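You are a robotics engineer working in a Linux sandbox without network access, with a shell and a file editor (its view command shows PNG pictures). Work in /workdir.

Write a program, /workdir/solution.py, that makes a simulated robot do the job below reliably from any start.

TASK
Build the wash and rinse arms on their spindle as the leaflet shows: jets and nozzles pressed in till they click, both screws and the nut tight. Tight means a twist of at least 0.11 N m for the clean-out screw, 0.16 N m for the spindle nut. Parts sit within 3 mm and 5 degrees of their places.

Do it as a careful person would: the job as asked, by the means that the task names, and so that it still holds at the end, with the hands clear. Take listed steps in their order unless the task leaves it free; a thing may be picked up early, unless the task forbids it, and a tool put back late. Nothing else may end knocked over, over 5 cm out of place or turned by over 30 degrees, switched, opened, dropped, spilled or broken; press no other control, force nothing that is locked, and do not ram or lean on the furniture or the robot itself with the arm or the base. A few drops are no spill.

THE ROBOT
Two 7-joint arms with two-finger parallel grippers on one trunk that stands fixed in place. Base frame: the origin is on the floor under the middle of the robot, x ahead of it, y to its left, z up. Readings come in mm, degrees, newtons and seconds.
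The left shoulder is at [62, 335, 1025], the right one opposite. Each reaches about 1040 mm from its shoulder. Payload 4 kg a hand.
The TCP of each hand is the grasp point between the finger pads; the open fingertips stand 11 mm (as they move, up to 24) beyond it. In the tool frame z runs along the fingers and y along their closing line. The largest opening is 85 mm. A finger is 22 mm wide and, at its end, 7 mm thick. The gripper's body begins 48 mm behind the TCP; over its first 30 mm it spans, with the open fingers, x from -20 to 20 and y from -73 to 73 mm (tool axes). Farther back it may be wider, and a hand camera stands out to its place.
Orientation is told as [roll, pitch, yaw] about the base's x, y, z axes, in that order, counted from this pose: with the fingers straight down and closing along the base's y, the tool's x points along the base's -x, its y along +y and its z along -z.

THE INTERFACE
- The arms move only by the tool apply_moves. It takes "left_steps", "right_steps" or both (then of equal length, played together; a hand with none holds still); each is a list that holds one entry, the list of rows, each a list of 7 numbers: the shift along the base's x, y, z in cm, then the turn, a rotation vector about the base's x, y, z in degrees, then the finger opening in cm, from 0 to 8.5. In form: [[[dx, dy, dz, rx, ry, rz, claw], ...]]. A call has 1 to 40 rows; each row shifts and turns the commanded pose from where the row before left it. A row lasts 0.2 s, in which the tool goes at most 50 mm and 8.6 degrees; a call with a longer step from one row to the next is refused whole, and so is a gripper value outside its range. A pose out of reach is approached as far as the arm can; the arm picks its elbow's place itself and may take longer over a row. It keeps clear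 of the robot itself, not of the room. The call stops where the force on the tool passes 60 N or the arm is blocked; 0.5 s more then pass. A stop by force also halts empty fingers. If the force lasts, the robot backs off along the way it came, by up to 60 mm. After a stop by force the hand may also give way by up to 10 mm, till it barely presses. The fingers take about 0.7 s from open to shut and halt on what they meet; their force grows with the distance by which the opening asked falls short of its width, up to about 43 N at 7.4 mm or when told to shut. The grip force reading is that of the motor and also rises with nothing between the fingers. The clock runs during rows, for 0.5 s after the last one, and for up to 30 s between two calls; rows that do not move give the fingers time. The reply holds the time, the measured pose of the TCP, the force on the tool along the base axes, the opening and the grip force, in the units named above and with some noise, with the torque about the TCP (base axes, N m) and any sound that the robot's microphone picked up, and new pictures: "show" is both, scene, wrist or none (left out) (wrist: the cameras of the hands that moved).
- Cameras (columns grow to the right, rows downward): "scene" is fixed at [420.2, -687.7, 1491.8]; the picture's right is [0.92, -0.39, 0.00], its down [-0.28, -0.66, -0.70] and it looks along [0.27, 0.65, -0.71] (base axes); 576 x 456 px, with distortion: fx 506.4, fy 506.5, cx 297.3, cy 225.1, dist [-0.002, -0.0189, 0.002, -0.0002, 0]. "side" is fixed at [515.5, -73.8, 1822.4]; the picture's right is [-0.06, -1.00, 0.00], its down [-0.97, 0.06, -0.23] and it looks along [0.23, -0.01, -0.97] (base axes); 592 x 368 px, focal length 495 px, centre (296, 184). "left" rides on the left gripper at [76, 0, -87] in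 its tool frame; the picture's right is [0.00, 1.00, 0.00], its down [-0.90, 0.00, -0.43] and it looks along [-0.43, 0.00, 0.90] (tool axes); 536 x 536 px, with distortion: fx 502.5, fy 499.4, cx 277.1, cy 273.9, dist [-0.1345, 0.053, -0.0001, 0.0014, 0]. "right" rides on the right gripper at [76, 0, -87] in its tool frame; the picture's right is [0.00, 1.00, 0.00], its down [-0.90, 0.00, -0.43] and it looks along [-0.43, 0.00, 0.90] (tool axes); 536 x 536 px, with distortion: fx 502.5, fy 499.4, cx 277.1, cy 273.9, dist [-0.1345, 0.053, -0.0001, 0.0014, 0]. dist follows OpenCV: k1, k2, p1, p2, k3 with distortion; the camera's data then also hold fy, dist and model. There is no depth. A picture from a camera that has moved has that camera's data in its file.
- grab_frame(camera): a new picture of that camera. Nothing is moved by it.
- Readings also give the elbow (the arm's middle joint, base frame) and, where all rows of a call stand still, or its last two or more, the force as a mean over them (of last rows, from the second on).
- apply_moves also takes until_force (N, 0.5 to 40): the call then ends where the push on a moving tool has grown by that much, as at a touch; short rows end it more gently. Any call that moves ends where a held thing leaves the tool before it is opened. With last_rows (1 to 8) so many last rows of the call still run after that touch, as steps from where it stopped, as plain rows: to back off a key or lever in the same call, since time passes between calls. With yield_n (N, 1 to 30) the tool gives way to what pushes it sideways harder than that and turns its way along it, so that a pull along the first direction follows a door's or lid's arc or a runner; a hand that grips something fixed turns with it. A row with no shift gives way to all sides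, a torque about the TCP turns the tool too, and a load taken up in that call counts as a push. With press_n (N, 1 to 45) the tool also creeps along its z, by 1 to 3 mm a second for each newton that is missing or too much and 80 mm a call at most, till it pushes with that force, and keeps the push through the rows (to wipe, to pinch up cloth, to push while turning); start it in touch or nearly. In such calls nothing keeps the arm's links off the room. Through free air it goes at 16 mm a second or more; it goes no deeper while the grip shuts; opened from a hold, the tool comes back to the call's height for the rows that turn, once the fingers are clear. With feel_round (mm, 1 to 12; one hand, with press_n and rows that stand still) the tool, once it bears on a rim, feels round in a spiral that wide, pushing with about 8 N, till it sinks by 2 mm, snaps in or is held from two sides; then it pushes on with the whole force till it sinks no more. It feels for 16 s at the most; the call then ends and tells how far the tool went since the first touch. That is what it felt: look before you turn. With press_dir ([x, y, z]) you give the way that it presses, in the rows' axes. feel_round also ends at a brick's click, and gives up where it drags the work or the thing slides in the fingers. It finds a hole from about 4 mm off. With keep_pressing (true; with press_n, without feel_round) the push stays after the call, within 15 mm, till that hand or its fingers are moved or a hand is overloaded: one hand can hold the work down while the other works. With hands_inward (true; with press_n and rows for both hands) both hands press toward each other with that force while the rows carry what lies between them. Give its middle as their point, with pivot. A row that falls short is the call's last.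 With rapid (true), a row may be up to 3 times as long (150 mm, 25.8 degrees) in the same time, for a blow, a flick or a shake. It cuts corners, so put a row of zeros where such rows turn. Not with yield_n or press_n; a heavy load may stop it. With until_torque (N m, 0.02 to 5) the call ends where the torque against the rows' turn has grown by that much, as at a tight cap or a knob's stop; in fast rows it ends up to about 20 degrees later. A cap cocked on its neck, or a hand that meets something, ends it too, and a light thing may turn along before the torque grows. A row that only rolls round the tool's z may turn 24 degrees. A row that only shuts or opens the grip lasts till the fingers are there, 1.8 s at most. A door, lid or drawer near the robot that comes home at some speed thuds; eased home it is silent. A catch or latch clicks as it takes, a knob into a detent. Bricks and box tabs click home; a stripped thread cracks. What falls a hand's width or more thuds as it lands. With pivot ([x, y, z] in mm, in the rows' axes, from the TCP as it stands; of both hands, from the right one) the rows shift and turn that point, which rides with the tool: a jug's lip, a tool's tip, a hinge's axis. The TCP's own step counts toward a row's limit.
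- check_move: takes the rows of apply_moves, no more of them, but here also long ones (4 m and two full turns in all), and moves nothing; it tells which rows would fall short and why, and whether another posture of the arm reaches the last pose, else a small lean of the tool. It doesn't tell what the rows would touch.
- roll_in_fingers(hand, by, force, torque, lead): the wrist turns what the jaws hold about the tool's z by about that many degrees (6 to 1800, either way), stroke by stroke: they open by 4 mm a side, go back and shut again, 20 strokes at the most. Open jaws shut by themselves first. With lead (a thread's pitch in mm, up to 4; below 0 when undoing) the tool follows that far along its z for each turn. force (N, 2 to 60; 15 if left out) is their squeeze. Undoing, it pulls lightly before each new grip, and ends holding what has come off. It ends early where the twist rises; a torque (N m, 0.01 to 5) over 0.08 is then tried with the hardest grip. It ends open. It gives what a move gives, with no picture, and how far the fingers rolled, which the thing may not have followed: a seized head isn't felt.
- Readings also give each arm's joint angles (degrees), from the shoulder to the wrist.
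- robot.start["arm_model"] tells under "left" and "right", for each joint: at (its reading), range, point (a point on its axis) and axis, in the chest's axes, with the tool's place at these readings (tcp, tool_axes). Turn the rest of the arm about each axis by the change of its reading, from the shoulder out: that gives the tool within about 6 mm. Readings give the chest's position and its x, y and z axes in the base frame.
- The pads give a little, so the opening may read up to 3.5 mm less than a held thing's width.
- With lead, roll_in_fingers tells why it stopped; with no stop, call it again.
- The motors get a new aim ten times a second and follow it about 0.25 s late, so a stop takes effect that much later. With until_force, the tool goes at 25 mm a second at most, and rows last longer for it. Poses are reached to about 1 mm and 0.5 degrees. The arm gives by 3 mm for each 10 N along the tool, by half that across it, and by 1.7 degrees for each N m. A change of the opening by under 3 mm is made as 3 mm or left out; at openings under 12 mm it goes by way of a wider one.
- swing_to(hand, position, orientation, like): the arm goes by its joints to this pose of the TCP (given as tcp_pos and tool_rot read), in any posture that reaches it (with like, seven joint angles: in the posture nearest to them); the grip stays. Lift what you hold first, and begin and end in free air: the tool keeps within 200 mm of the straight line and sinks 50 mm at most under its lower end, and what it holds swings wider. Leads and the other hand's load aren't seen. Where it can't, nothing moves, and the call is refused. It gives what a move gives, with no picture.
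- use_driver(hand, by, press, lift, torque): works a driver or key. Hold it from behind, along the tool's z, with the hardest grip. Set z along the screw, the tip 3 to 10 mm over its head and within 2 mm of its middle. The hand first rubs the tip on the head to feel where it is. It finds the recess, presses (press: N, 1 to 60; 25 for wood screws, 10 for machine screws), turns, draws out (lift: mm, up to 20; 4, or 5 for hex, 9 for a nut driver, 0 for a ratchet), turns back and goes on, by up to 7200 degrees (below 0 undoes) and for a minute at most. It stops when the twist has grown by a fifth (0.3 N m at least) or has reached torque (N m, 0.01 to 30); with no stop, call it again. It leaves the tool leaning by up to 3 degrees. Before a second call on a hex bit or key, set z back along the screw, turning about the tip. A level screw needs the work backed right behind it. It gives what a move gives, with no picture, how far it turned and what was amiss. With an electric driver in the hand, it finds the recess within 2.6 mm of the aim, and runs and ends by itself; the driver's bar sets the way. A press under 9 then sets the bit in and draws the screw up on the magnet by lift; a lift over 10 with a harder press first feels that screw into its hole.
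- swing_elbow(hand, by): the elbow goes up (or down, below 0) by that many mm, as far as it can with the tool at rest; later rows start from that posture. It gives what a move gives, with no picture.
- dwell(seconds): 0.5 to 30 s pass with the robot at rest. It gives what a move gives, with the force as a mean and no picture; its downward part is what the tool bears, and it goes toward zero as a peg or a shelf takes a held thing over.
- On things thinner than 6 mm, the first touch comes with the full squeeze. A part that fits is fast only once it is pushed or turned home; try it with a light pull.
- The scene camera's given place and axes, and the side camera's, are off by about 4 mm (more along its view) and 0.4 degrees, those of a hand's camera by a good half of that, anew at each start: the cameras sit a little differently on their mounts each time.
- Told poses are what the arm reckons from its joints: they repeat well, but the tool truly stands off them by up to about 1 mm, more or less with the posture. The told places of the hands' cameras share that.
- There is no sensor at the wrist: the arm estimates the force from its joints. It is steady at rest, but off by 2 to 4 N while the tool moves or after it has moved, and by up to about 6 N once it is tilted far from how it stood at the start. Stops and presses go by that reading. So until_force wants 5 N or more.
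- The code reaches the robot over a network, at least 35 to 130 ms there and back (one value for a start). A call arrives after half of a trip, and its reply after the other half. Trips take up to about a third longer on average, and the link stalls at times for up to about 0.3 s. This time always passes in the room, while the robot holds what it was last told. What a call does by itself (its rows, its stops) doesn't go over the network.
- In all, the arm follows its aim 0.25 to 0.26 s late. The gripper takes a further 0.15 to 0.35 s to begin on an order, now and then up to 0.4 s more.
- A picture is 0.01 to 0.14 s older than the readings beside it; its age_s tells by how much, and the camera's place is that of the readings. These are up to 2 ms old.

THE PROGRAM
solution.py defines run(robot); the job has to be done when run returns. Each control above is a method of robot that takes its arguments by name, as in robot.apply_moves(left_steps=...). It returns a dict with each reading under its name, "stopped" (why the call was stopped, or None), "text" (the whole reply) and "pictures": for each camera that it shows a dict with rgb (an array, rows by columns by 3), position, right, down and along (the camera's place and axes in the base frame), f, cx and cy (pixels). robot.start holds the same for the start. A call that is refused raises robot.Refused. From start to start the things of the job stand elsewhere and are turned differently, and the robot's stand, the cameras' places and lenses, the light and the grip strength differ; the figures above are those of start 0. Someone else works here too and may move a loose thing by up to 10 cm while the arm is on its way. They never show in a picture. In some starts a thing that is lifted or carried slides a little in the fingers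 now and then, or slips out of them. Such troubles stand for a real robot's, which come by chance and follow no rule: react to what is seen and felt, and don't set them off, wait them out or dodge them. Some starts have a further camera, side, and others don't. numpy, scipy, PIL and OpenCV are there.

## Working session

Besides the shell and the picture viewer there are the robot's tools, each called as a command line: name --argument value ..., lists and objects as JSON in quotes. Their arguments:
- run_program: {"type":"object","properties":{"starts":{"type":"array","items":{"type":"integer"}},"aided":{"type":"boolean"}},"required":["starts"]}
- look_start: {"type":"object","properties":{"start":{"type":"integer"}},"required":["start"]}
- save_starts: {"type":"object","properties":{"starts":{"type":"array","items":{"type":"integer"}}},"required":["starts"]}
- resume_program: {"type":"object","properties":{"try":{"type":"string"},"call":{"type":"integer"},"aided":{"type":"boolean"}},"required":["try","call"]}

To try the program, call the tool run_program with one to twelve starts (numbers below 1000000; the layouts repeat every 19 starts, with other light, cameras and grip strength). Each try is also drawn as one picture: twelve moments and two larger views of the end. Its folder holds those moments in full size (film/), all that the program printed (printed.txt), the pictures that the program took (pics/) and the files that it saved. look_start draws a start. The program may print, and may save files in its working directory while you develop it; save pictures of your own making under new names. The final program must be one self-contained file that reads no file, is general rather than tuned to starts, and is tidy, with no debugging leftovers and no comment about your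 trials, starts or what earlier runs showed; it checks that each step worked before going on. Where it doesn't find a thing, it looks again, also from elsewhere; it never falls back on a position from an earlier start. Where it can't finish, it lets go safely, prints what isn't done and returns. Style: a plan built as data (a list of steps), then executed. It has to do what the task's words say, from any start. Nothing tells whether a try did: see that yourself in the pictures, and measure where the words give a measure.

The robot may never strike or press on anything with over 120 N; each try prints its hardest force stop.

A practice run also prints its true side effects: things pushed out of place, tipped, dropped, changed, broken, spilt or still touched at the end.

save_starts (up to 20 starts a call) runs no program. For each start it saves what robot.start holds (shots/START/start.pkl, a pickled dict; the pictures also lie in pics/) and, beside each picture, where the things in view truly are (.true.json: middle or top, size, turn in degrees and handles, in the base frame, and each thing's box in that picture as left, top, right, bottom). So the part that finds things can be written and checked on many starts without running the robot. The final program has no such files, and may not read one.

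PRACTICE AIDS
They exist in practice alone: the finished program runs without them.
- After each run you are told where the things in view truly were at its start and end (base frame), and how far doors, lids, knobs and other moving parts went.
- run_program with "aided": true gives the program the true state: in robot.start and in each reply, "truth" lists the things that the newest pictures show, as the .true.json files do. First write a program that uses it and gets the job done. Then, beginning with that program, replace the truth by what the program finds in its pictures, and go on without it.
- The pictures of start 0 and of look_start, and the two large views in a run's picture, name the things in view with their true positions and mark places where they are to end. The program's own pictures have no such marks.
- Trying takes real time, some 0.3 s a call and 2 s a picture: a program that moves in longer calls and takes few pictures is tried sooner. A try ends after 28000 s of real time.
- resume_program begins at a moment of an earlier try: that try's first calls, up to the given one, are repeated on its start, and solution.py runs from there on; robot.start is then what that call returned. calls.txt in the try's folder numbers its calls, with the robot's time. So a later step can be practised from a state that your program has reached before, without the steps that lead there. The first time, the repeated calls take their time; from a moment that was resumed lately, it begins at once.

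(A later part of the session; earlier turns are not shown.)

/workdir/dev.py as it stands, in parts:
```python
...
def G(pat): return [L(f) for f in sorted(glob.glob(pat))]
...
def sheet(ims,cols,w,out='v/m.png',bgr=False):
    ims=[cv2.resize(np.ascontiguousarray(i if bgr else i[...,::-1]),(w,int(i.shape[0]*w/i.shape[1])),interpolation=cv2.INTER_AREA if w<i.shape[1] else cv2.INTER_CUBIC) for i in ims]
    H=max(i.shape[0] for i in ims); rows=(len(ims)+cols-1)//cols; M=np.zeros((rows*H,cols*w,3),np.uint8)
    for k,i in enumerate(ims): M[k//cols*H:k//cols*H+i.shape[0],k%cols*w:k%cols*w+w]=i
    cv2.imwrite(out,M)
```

```bash
cd /workdir; ls; ls src runs; cat src/motion.py; cat src/dbg.py; cat dev.py
```

```text
dev.py
geo.py
lib0.py
lib1.py
mont.py
pics
rect.py
runs
shots
solution.py
src
start0
summ.py
t1.py
t10.py
t2.py
t3.py
t4.py
t5.py
t6.py
t7.py
t8.py
t9.py
v
runs:
002_start0
003_start0
004_start0
005_start0
006_start0
007_start0
008_start0
009_start0
010_start0
011_start0
012_start0
013_start1
013_start2
013_start3
013_start4
013_start5
013_start6
014_start10
014_start11
014_start12
014_start13
014_start14
014_start15
014_start16
014_start17
014_start18
014_start7
014_start8
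014_start9

src:
dbg.py
motion.py
t11.py
import cv2
import numpy as np
from scipy.spatial.transform import Rotation

UP = np.array([0.0, 0.0, 1.0])


class Trouble(Exception):
    """A step did not work out."""


# ---------------------------------------------------------------- geometry

def heading(angle):
    """The level unit vector at this angle (degrees) from the base's x."""
    return np.array([np.cos(np.radians(angle)), np.sin(np.radians(angle)), 0.0])


def bearing(vector):
    return float(np.degrees(np.arctan2(vector[1], vector[0])))


def wrap(angle, period=360.0):
    return (angle + period / 2) % period - period / 2


def at_height(point, z):
    return np.array([point[0], point[1], z], float)


def gap(a, b):
    """The level distance of two points."""
    return float(np.hypot(a[0] - b[0], a[1] - b[1]))


def lean(azimuth, tilt):
    """Tool axes with the fingers pointing down and, by tilt, toward azimuth; the camera rides on that side."""
    sin, cos = np.sin(np.radians(tilt)), np.cos(np.radians(tilt))
    x = heading(azimuth) * cos + UP * sin
    z = heading(azimuth) * sin - UP * cos
    return np.column_stack([x, np.cross(z, x), z])


def finger_end(width):
    """How far the fingertips stand beyond the TCP at this opening."""
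    return float(np.interp(width, [0, 15, 24, 30, 44, 60, 72, 85], [24.3, 24.7, 24.5, 24.0, 22.4, 19.1, 15.8, 11.1]))


def toe(rot, width):
    """From the TCP to the lowest place between the fingertips, in the base's axes."""
    return rot @ np.array([-11.0 if rot[2, 0] > 0.05 else 0.0, 0.0, finger_end(width)])


# ---------------------------------------------------------------- the hands

class Hand:
    """One arm: moves through waypoints and keeps track of the commanded pose."""

    def __init__(self, robot, side):
        self.robot, self.side = robot, side
        self.read(robot.start)
        self.aim, self.aim_rot = self.pos, self.rot
        self.opening = self.width if self.reply[side + '_gripper_force'] < 5 else 0.0
        self.camera_shift = np.zeros(3)

    def read(self, reply):
        self.reply = reply
        self.pos = np.array(reply[self.side + '_tcp_pos'], float)
        turn = Rotation.from_euler('xyz', reply[self.side + '_tool_rot'], degrees=True)
        self.rot = turn.as_matrix() @ np.diag([-1.0, 1.0, -1.0])
        self.force = np.array(reply[self.side + '_ft_force'], float)
        self.width = reply[self.side + '_grip_width']
        self.stopped = reply.get('stopped')
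        self.short = 'out of reach' in reply['text']

    def call(self, control, **arguments):
        """Use one of the robot's own routines; it leaves the commanded pose where the tool is."""
        self.read(getattr(self.robot, control)(hand=self.side, **arguments))
        self.aim, self.aim_rot = self.pos, self.rot

    def play(self, rows, **options):
        claw = float(np.clip(self.opening, 0, 85)) / 10
        steps = [[*(float(v) / 10 for v in row[:3]), *(float(v) for v in row[3:]), claw] for row in rows]
        self.read(self.robot.apply_moves(**{self.side + '_steps': [steps]}, **options))

    def move(self, *legs, opening=None, look=False, **options):
        """Go through legs of (TCP place, tool axes or None, mm a row). True if it came to the end."""
        if opening is not None:
            self.opening = opening
        rows, pos, rot = [], self.aim, self.aim_rot
        for goal, goal_rot, step in legs:
            goal_rot = rot if goal_rot is None else goal_rot
            shift, turn = goal - pos, Rotation.from_matrix(goal_rot @ rot.T).as_rotvec(degrees=True)
            count = int(max(1, np.ceil(np.linalg.norm(shift) / step), np.ceil(np.linalg.norm(turn) / 8.4)))
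            rows += [np.concatenate([shift, turn]) / count] * count
            pos, rot = goal, goal_rot
        rows += [np.zeros(6)] * (look or not rows)
        while rows:
            batch, rows = rows[:40], rows[40:]
            self.play(batch, **options, **({'show': 'wrist'} if look and not rows else {}))
            if self.stopped or self.short:
                self.aim, self.aim_rot = self.pos, self.rot
                return False
        miss = self.pos - pos
        twist = Rotation.from_matrix(self.rot @ rot.T).as_rotvec()
        trust = 0.3 if np.linalg.norm(miss) < 2.5 else 1.0
        self.aim, self.aim_rot = pos + trust * miss, Rotation.from_rotvec(trust * twist).as_matrix() @ rot
        return True


# ---- development only
import pickle, time
_log = open('log.txt', 'w', buffering=1)
def log(*a): print(*a, file=_log)
class Spy:
    def __init__(s, robot):
        s._r = robot; s.start = robot.start; s.Refused = robot.Refused; s.n = 0; s.tag = ''; s.t0 = time.time(); s.truth = robot.start.get('truth'); s.last = robot.start; s.known = {}
        s.note(s.truth)
    def note(s, truth):
        for t in truth or []: s.known[t['name']] = t
    def __getattr__(s, name):
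        def f(**kw):
            r = getattr(s._r, name)(**kw); s.n += 1
            if r.get('truth') is not None: s.truth = r['truth']; s.note(s.truth)
            if name != 'grab_frame' and name != 'check_move': s.last = r
            sides = [kw['hand']] if 'hand' in kw else [k[:-6] for k in kw if k.endswith('_steps')]
            opt = {k: (np.round(v, 1).tolist() if not isinstance(v, (str, float, int)) else v) for k, v in kw.items() if not k.endswith('_steps') and k not in ('hand', 'show', 'like')}
            rows = [len(kw[k][0]) for k in kw if k.endswith('_steps')]
            skip = ('joint angles', 'elbow', 'chest', 'tcp_pos', 'tool_rot', 'ft_force', 'torque:', 'grip_width', 'gripper_force', 'clock', 'joints allow', 'mean force', 'stopped', 'stops so far')
            if name not in ('grab_frame', 'check_move'):
                for h in sides:
                    log(f" {s.n} {h[0]} {name[:4] if name != 'apply_moves' else rows[0]} {opt or ''} {r[h+'_tcp_pos']} {r[h+'_tool_rot']} F{r[h+'_ft_force']} Tz{r[h+'_torque'][2]} w{r[h+'_grip_width']} t{r['clock']}/{time.time()-s.t0:.0f}",
                          '|'.join(l[:120] for l in r['text'].split('\n') if not any(k in l[:32] for k in skip)), ('STOP ' + r['stopped'][-70:][:50] if 'as much as was asked' not in r['stopped'] else 'TOUCH') if r['stopped'] else '')
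            for cam, p in (r.get('pictures') or {}).items():
                q = dict(p); q['png'] = cv2.imencode('.png', q.pop('rgb')[..., ::-1])[1].tobytes()
                q['state'] = {k: v for k, v in s.last.items() if k not in ('pictures', 'truth', 'arm_model')}; q['truth'] = r.get('truth'); q['cam'] = cam
                pickle.dump(q, open(f'p{s.n:03d}_{cam[0]}_{s.tag}.pkl', 'wb'))
            return r
        return f
    def show(s, *names, zmin=0):
        for t in s.truth or []:
            if any(n in t['name'] for n in names) and t['centre'][2] > zmin: log('    TRUE', t['name'], t['centre'], t['yaw'], t['tilt'], t['foot_top_z'])
import pickle,cv2,numpy as np,glob,os
def L(f):
    q=pickle.load(open(f,'rb')); q['rgb']=cv2.imdecode(np.frombuffer(q['png'],np.uint8),1)[...,::-1].copy(); q['file']=f; return q
def G(pat): return [L(f) for f in sorted(glob.glob(pat))]
def tr(q,name): return [t for t in q['truth'] or [] if name in t['name']]
def sheet(ims,cols,w,out='v/m.png',bgr=False):
    ims=[cv2.resize(np.ascontiguousarray(i if bgr else i[...,::-1]),(w,int(i.shape[0]*w/i.shape[1])),interpolation=cv2.INTER_AREA if w<i.shape[1] else cv2.INTER_CUBIC) for i in ims]
    H=max(i.shape[0] for i in ims); rows=(len(ims)+cols-1)//cols; M=np.zeros((rows*H,cols*w,3),np.uint8)
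    for k,i in enumerate(ims): M[k//cols*H:k//cols*H+i.shape[0],k%cols*w:k%cols*w+w]=i
    cv2.imwrite(out,M)
```

```bash
cd /workdir; cat src/t11.py; cat geo.py; cat lib1.py
```

```text
def run(robot):
    robot=Spy(robot); T=robot.known
    jets=[t for t in robot.start['truth']]
    L,R=Hand(robot,'left'),Hand(robot,'right')
    def swing(h,p,rot):
        rpy=Rotation.from_matrix(rot@np.diag([-1.,1,-1])).as_euler('xyz',degrees=True)
        h.call('swing_to',position=[float(v) for v in p],orientation=[float(v) for v in rpy],like=[0,30,0,90,0,30,0])
    def look(h,tag,p,rot,w=None):
        robot.tag=tag; h.move((np.array(p,float),rot,48),opening=w,look=True)
    swing(R,[600,-345,1030],lean(0,35)); swing(L,[600,245,1040],lean(0,35))
    look(R,'survey',[600,-345,1030],lean(0,35),85)
    look(R,'stand',[620,-110,1040],lean(20,35))
    look(R,'survey2',[660,-345,960],lean(0,35))
    look(L,'survey',[590,245,1050],lean(0,35),85)
    look(L,'survey2',[700,245,1030],lean(0,35))
    rot=lean(0,22)
    for tag,c,w in (('nozzle',[660,-315,768],24),('jet',[725,-315,769],26),('screw',[725,-420,781],36)):
        look(R,tag,np.array(c)+UP*18-toe(rot,w),rot,w)
    R.move((np.array([560,-380,1000.]),None,48))
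    rot=lean(0,35)
    for name,w in (('thrust washer',52),('bearing bush',34),('arm spacer',38),('top washer',40),('nut',45),('rinse arm',42),('wash arm',54)):
        if name=='nut':
            a,b=np.array(T['top washer']['centre']),np.array(T['arm spacer']['centre']); c=a+(a-b)*60/54
        elif name not in T: continue
        else: c=np.array(T[name]['centre'])
        look(L,name.replace(' ',''),at_height(c,800)-toe(rot,w),rot,w)
    rot=lean(-30,35); S=np.array(T['spindle stand']['centre'])
    L.move((np.array([700,150,1020.]),rot,48))
    look(L,'stand',at_height(S,1010)-heading(-30)*30-toe(rot,44),rot,85)
    look(L,'tip',at_height(S,925)-toe(rot,44),rot,44)
    S=np.array(T['spindle stand']['centre'])
    look(L,'stand2',at_height(S,1010)-heading(-30)*30-toe(rot,44),rot,85)
    look(L,'tip2',at_height(S,925)-heading(-30)*25-toe(rot,44),rot,30)
    robot.grab_frame(camera='scene')
import numpy as np, cv2, json, pickle
def ray(p,u,v):
    K=np.array([[p['f'],0,p['cx']],[0,p.get('fy',p['f']),p['cy']],[0,0,1.]])
    d=np.array(p.get('dist',[0]*5),float)
    x,y=cv2.undistortPoints(np.array([[[u,v]]],float),K,d)[0,0]
    return np.array(p['right'])*x+np.array(p['down'])*y+np.array(p['along'])
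def onz(p,u,v,z):
    r=ray(p,u,v);o=np.array(p['position']);return o+r*(z-o[2])/r[2]
def tri(obs):
    A=np.zeros((3,3));b=np.zeros(3)
    for p,u,v in obs:
        r=ray(p,u,v);r/=np.linalg.norm(r);M=np.eye(3)-np.outer(r,r);A+=M;b+=M@np.array(p['position'])
    return np.linalg.solve(A,b)
def proj(p,P):
    P=np.asarray(P,float);d=P-np.array(p['position']);z=d@np.array(p['along']);x=d@np.array(p['right'])/z;y=d@np.array(p['down'])/z
    k=p.get('dist',[0]*5);r2=x*x+y*y;g=1+k[0]*r2+k[1]*r2*r2
    xd=x*g+2*k[2]*x*y+k[3]*(r2+2*x*x);yd=y*g+k[2]*(r2+2*y*y)+2*k[3]*x*y
    return np.stack([p['f']*xd+p['cx'],p.get('fy',p['f'])*yd+p['cy']],-1)
def plane(p,o,a,b,wa,wb,res,grid=5):
    u=np.arange(-wa,wa+1e-6,res);v=np.arange(-wb,wb+1e-6,res)
    P=np.array(o,float)+u[None,:,None]*np.array(a,float)+v[:,None,None]*np.array(b,float)
    uv=proj(p,P).astype(np.float32)
    im=cv2.remap(np.ascontiguousarray(p['rgb'][...,::-1]),uv[...,0],uv[...,1],cv2.INTER_CUBIC)
    if grid:
        for t in np.arange(-(wa//grid)*grid,wa+1,grid):
            x=int(round((t+wa)/res)); big=t%(2*grid)==0
            for s in np.arange(-(wb//grid)*grid,wb+1,grid):
                y=int(round((s+wb)/res)); cv2.circle(im,(x,y),2 if (t==0 or s==0) else 1,(0,255,255) if big and s%(2*grid)==0 else (0,0,255),-1)
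            if big: cv2.putText(im,str(int(t)),(x-10,12),0,0.4,(0,255,0),1)
        for s in np.arange(-(wb//(2*grid))*2*grid,wb+1,2*grid): cv2.putText(im,str(int(s)),(0,int((s+wb)/res)+4),0,0.4,(0,255,0),1)
    return im
def load(f):
    r=pickle.load(open(f,'rb'));return list(r['pictures'].values())[0]
import numpy as np, cv2, pickle
from scipy.spatial.transform import Rotation as Rot
R0=np.diag([-1.,1.,-1.])
def rmat(rpy): return Rot.from_euler('xyz',rpy,degrees=True).as_matrix()@R0
def lean(az,th):
    a,t=np.radians([az,th])
    z=np.array([np.sin(t)*np.cos(a),np.sin(t)*np.sin(a),-np.cos(t)]);x=np.array([np.cos(t)*np.cos(a),np.cos(t)*np.sin(a),np.sin(t)])
    return np.column_stack([x,np.cross(z,x),z])
def hd(az): return np.array([np.cos(np.radians(az)),np.sin(np.radians(az)),0])
UP=np.array([0,0,1.])
def tip(w): return float(np.interp(w,[0,15,24,30,44,60,72,85],[24.3,24.7,24.5,24.0,22.4,19.1,15.8,11.1]))
def corner(R,w): return R@np.array([-11*np.sign(R[2,0]) if abs(R[2,0])>0.02 else 0,0,tip(w)])
CAM=np.array([76.,0,-87]); ALONG=np.array([-0.43,0,0.903])
SKIP=('joint angles','elbow','chest','tcp_pos','tool_rot','ft_force','torque:','grip_width','gripper_force','clock','joints allow','mean force')
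class B:
    def __init__(s,robot):
        s.robot=robot; s.r=robot.start; s.w={h:s.r[h+'_grip_width'] if s.r[h+'_gripper_force']<5 else 0 for h in('left','right')}; s.n=0
    def pos(s,h): return np.array(s.r[h+'_tcp_pos'],float)
    def R(s,h): return rmat(s.r[h+'_tool_rot'])
    def rep(s,h,tag):
        r=s.r; s.n+=1
        print(s.n,h[0],tag,'->',r[h+'_tcp_pos'],r[h+'_tool_rot'],'F',r[h+'_ft_force'],'T',r[h+'_torque'],'w',r[h+'_grip_width'],r[h+'_gripper_force'],'t',r['clock'],'|'.join(l[:230] for l in r['text'].split('\n') if not any(k in l[:32] for k in SKIP)),(r['stopped'] or '')[:60])
        return r
    def call(s,name,h,**kw):
        s.r=getattr(s.robot,name)(hand=h,**kw); return s.rep(h,name+str(kw))
    def rows(s,h,rows,tag='',**kw):
        s.r=s.robot.apply_moves(**{h+'_steps':[[[*(float(x)/10 for x in r[:3]),*(float(x) for x in r[3:6]),float(np.clip(s.w[h],0,85))/10] for r in rows]]},**kw)
        return s.rep(h,tag+(str(kw) if kw else ''))
    def go(s,h,p,R=None,w=None,step=45,rest=1,**kw):
        if w is not None: s.w[h]=w
        d=np.array(p,float)-s.pos(h)
        rv=np.zeros(3) if R is None else Rot.from_matrix(R@s.R(h).T).as_rotvec(degrees=True)
        n=int(max(1,np.ceil(np.linalg.norm(d)/step),np.ceil(np.linalg.norm(rv)/8)))
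        return s.rows(h,[[*(d/n),*(rv/n)]]*n+[[0]*6]*rest,'go'+str(np.round(p,1)),**kw)
    def fine(s,h,p,R=None,tol=0.4):
        for i in range(4):
            if np.linalg.norm(s.pos(h)-p)<tol: break
            s.go(h,p,R)
    def grip(s,h,w):
        s.w[h]=w; return s.rows(h,[[0]*6]*2,'grip %g'%w)
    def snap(s,cam,name):
        r=s.robot.grab_frame(camera=cam); p=r['pictures'][cam]; s.n+=1
        cv2.imwrite(name+'.png',p['rgb'][...,::-1]); r['state']={k:v for k,v in s.r.items() if k not in('pictures','truth')}; pickle.dump(r,open(name+'.pkl','wb'))
        s.truth=r.get('truth')
        return p
    def show(s,*names):
        for t in s.truth or []:
            if any(n in t['name'] for n in names): print('    TRUE',t['name'],t['centre'],t['yaw'],t['tilt'],t['foot_top_z'])
    def unroll(s,h,to=0):
        d=(to-s.r[h+'_joint angles'][6])*(1 if h=='left' else -1)
        n=int(abs(d)//22+1); z=s.R(h)[:,2]
        return s.rows(h,[[0,0,0,*(z*d/n)]]*n,'unroll')
```

View /workdir/start0/pics/000_scene.png

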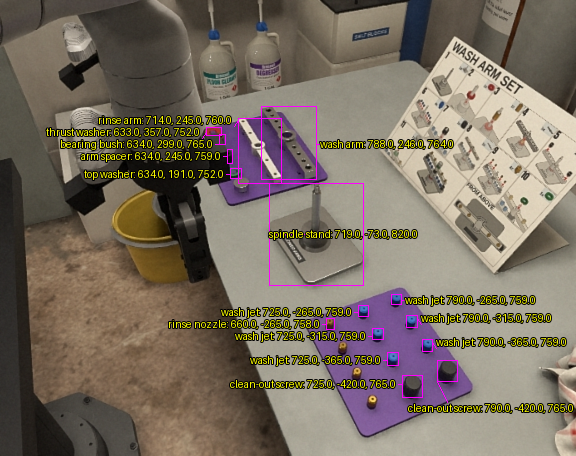

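```bash
cd /workdir; cat t9.py; echo ------; cat t10.py; echo -----; cat t8.py; ls runs/014_start7 runs/014_start7/pics
```

```text
def run(robot):
    b=B(robot); b.n=277; h='right'
    S=np.array([719.0,-72.9,0])
    def show():
        for t in b.truth:
            if t['name'] in('rinse arm',) or (t['name']=='rinse nozzle' and t['centre'][2]>790): print('    TRUE',t['name'],t['centre'],t['yaw'],t['tilt'],t['foot_top_z'])
    b.go('left',[580,60,950],lean(-70,62)); b.go('left',[590,-20,890],lean(-75,75),w=85)
    b.w[h]=0
    b.snap('left','d0'); show()
    H=np.array([613.9,-112.1,0])
    b.go(h,H+UP*914,step=2); b.snap('left','d1'); show()
    for i in range(2,12):
        b.rows(h,[[0,0,-1.5,0,0,0],[0]*6]); b.snap('left',f'd{i}'); show()
------
import time
def run(robot):
    b=B(robot); b.n=260; h='right'; t0=time.time()
    S=np.array([719.0,-72.9,0])
    def show():
        for t in b.truth:
            if t['name'] in('rinse arm','top washer') or (t['name']=='rinse nozzle' and t['centre'][2]>790): print('    TRUE',t['name'],t['centre'],t['yaw'],t['tilt'],t['foot_top_z'])
    R=lean(20,20)
    def at(a,z): return S+hd(a)*100+UP*z-corner(R,0)
    b.go('left',[560,250,1000],lean(-20,35))
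    b.go(h,at(205,900),R,w=0); b.go(h,at(205,858),R,step=20,until_force=8)
    pts=[at(a,858) for a in np.arange(205,116,-4)]
    b.rows(h,[[*d,0,0,0] for d in np.diff(pts,axis=0)],'sweep',until_force=12)
    b.go(h,b.pos(h)+[-4,-2,70]); b.go(h,[600,-250,960],lean(20,35),w=24)
    RL=lean(-75,35)
    b.go('left',S+hd(105)*85+UP*930-corner(RL,18),RL,w=40); b.snap('left','h0'); show()
    phi=[t for t in b.truth if t['name']=='rinse arm'][0]['yaw']%180
    RL=lean(phi-180,35); G=S+hd(phi)*85-corner(RL,18)
    b.go('left',G+UP*890,RL); b.go('left',G+UP*860,RL,step=6,until_force=6); b.grip('left',0); b.snap('left','h1'); show()
    R=lean(20,35)
    for k,(c,rad) in enumerate([((660,-265),112),((660,-315),58)]):
        c=np.array([*c,768.])+[0.3,-0.3,0]
        P=c-UP*7.5-corner(R,14)
        b.go(h,P+UP*160,R,w=24)
        b.go(h,P+UP*25,R); b.snap(h,f'n{k}_a'); b.go(h,P+UP*12,R,step=4); b.go(h,P,R,step=4); b.grip(h,0); 
        off=c-b.pos(h); print('off',off)
        b.go(h,b.pos(h)+UP*15,step=3); b.go(h,P+UP*160); b.snap(h,f'n{k}_0')
        phi=np.degrees(np.arctan2(*(b.pos('left')+corner(b.R('left'),18)-S)[1::-1])); print('phi',phi)
        H=S-rad*hd(phi)-off
        b.go(h,H+UP*915-hd(20)*16,R); b.snap(h,f'n{k}_1'); b.go(h,H+UP*902,R,step=4);
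        b.go(h,H+UP*895,R,step=2); b.snap(h,f'n{k}_2'); show()
        b.go(h,H+UP*876,R,step=2,until_force=6); b.snap(h,f'n{k}_3'); show()
        print('top z',b.pos(h)+off)
        if (b.pos(h)+off)[2]>887:
            b.rows(h,[[0]*6]*3,press_n=8,feel_round=3,press_dir=[0,0,-1]); b.snap(h,f'n{k}_3b'); show(); print('top z',b.pos(h)+off)
        b.grip(h,22); b.go(h,b.pos(h)+UP*20);  b.snap(h,f'n{k}_4'); show(); b.grip(h,0)
        K=S-rad*hd(phi)-corner(R,0)
        b.go(h,K+UP*870,R,step=3,until_force=6); print('tip z',b.pos(h)+corner(R,0))
        for f in (15,25,35,45):
            r=b.rows(h,[[0]*6]*5,press_n=f,press_dir=[0,0,-1]); print('tip z',b.pos(h)+corner(R,0))
            if 'heard' in r['text']: break
        b.go(h,b.pos(h)+UP*20,step=4); b.go(h,K+UP*900); b.go(h,K+UP*900)
        b.go(h,K+UP*870,R,step=3,until_force=6); print('tip z',b.pos(h)+corner(R,0)); b.go(h,K+UP*915); b.snap(h,f'n{k}_5'); show()
    b.grip('left',36); b.go('left',b.pos('left')+UP*60); b.snap('left','h2'); show()
    b.go(h,[560,-380,1000],lean(10,25),w=85)
    print('real',time.time()-t0)
-----
def run(robot):
    b=B(robot); b.n=260; h='right'
    S=np.array([719.0,-72.9,0])
    def show():
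        for t in b.truth:
            if t['name'] in('rinse arm','wash arm','top washer') or (t['name']=='rinse nozzle' and t['centre'][2]>790): print('    TRUE',t['name'],t['centre'],t['yaw'],t['tilt'],t['foot_top_z'])
    R=lean(20,0)
    def at(a,z): return S+hd(a)*100+UP*z-R@[0,0,24]
    b.go(h,at(160,900),R,w=0); b.go(h,at(160,862),R,step=20,until_force=8)
    pts=[at(a,862) for a in np.arange(160,188.1,2)]
    b.rows(h,[[*d,0,0,0] for d in np.diff(pts,axis=0)],'sweep',until_force=12)
    b.go(h,b.pos(h)+[0,4,40]); b.go(h,S+[-110,-40,940],lean(20,20),w=60); b.snap(h,'ra'); show()
    print(b.r['text'])
    yaw=[t for t in b.truth if t['name']=='rinse arm'][0]['yaw']
    for k,(c,rad) in enumerate([((660,-265),112),((660,-315),58)]):
        c=np.array([*c,768.])+[0.3,-0.3,0]
        b.go(h,c+UP*180,R,w=24)
        b.go(h,c+UP*50,R); b.snap(h,f'n{k}_a'); b.go(h,c+UP*(24.7-7),R,step=6); b.grip(h,0); 
        off=c-b.pos(h); print('off',off)
        b.go(h,c+UP*40,step=10); b.go(h,c+UP*180); b.snap(h,f'n{k}_0')
        H=S+rad*hd(yaw)-off*[1,1,0]
        b.go(h,H+UP*935,R); b.go(h,H+UP*922,R,step=3); b.snap(h,f'n{k}_1')
        b.go(h,H+UP*914,R,step=2)
        b.go(h,H+UP*897,R,step=2,until_force=5); b.snap(h,f'n{k}_3'); show()
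        b.grip(h,22); b.go(h,b.pos(h)+UP*20);  b.snap(h,f'n{k}_4'); b.grip(h,0)
        b.go(h,H+UP*890,R,step=3,until_force=5)
        for f in (15,25,35,45):
            r=b.rows(h,[[0]*6]*5,press_n=f)
            if 'heard' in r['text']: break
        b.go(h,b.pos(h)+UP*20,step=4); b.go(h,H+UP*920)
        b.go(h,H+UP*890,R,step=3,until_force=5); b.go(h,H+UP*935); b.snap(h,f'n{k}_5'); show()
        yaw=[t for t in b.truth if t['name']=='rinse arm'][0]['yaw']
    b.go(h,[560,-380,1000],lean(10,25),w=85)
    h='left'
    def ring(name,c,D,low,seat,az0,az1,back=0.7,hold=False):
        c=np.array([*c,748.]); R=lean(az0,35)
        P=c+UP*low-hd(az0)*back-corner(R,D)
        b.go(h,P+UP*60,R,w=D+9); b.snap(h,name[:4]+'_0')
        b.go(h,P+UP*25,R,step=20)
        b.go(h,P,R,step=8,until_force=8); b.grip(h,0)
        off=b.R(h).T@(c-b.pos(h))
        b.snap(h,name[:4]+'_1')
        b.go(h,P+UP*30,step=15); b.rows(h,[[0]*6]*3,'weigh')
        R1=lean(az1,35); Q=S+UP*915-R1@off
        b.go(h,[P[0]-20,P[1]-20,Q[2]],R)
        b.go(h,Q,R1); b.go(h,Q-UP*7,R1,step=3); b.snap(h,name[:4]+'_2'); b.show(name)
        if hold: return off,R1
        b.go(h,S+UP*890-R1@off,step=4,until_force=8);
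        b.go(h,S+UP*(seat-3)-R1@off,step=4,until_force=8); b.snap(h,name[:4]+'_5'); b.show(name,'stand')
        print('bottom',b.pos(h)+b.R(h)@off)
        b.grip(h,D+10)
        b.go(h,b.pos(h)-hd(az1)*25+UP*40,step=25); b.go(h,[*b.pos(h)[:2],970]); b.snap(h,name[:4]+'_6'); b.show(name,'stand')
    ring('top washer',(634,191.5),30,1.5,875,0,-30)
    off,R1=ring('nut_',(633.3,131.3),36,9,883,0,0,hold=True)
    b.go('right',S+[-50,-130,900],lean(70,65)); b.snap('right','nutside0')
    b.go(h,S+UP*880-R1@off,step=2,until_force=6); print('bottom',b.pos(h)+b.R(h)@off,'off',off); b.snap('right','nutside1')
runs/014_start7:
calls.txt
film
film.png
log.txt
p003_r_survey.pkl
p004_r_stand.pkl
p005_r_survey2.pkl
p006_l_survey.pkl
p007_l_survey2.pkl
p008_r_nozzle.pkl
p009_r_jet.pkl
p010_r_screw.pkl
p012_l_thrustwasher.pkl
p013_l_bearingbush.pkl
p014_l_armspacer.pkl
p015_l_topwasher.pkl
p016_l_nut.pkl
p017_l_rinsearm.pkl
p018_l_washarm.pkl
p020_l_stand.pkl
p021_l_tip.pkl
p022_l_stand2.pkl
p023_l_tip2.pkl
p024_s_tip2.pkl
pics
printed.txt
solution.py

runs/014_start7/pics:
000_left.json
000_left.png
000_right.json
000_right.png
000_scene.json
000_scene.png
000_side.json
000_side.png
005_right.json
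005_right.png
006_right.json
006_right.png
007_right.json
007_right.png
009_left.json
009_left.png
010_left.json
010_left.png
011_right.json
011_right.png
012_right.json
012_right.png
014_right.json
014_right.png
016_left.json
016_left.png
018_left.json
018_left.png
019_left.json
019_left.png
020_left.json
020_left.png
021_left.json
021_left.png
023_left.json
023_left.png
024_left.json
024_left.png
026_left.json
026_left.png
028_left.json
028_left.png
029_left.json
029_left.png
030_left.json
030_left.png
031_scene.json
031_scene.png
```

```bash
cd /workdir; cat > /tmp/a.py <<'E'
from dev import *
qs=G('runs/014_start7/p0*.pkl')
print([q['file'].split('/')[-1] for q in qs])
sheet([q['rgb'] for q in qs[:12]],4,450)
sheet([q['rgb'] for q in qs[12:19]],4,450,'v/m2.png')
E
PYTHONPATH=. python /tmp/a.py
```

```text
Traceback (most recent call last):
  File "/tmp/a.py", line 1, in <module>
    from dev import *
  File "/workdir/dev.py", line 1, in <module>
    import pickle,cv2,numpy as np,glob,os
ModuleNotFoundError: No module named 'cv2'
```

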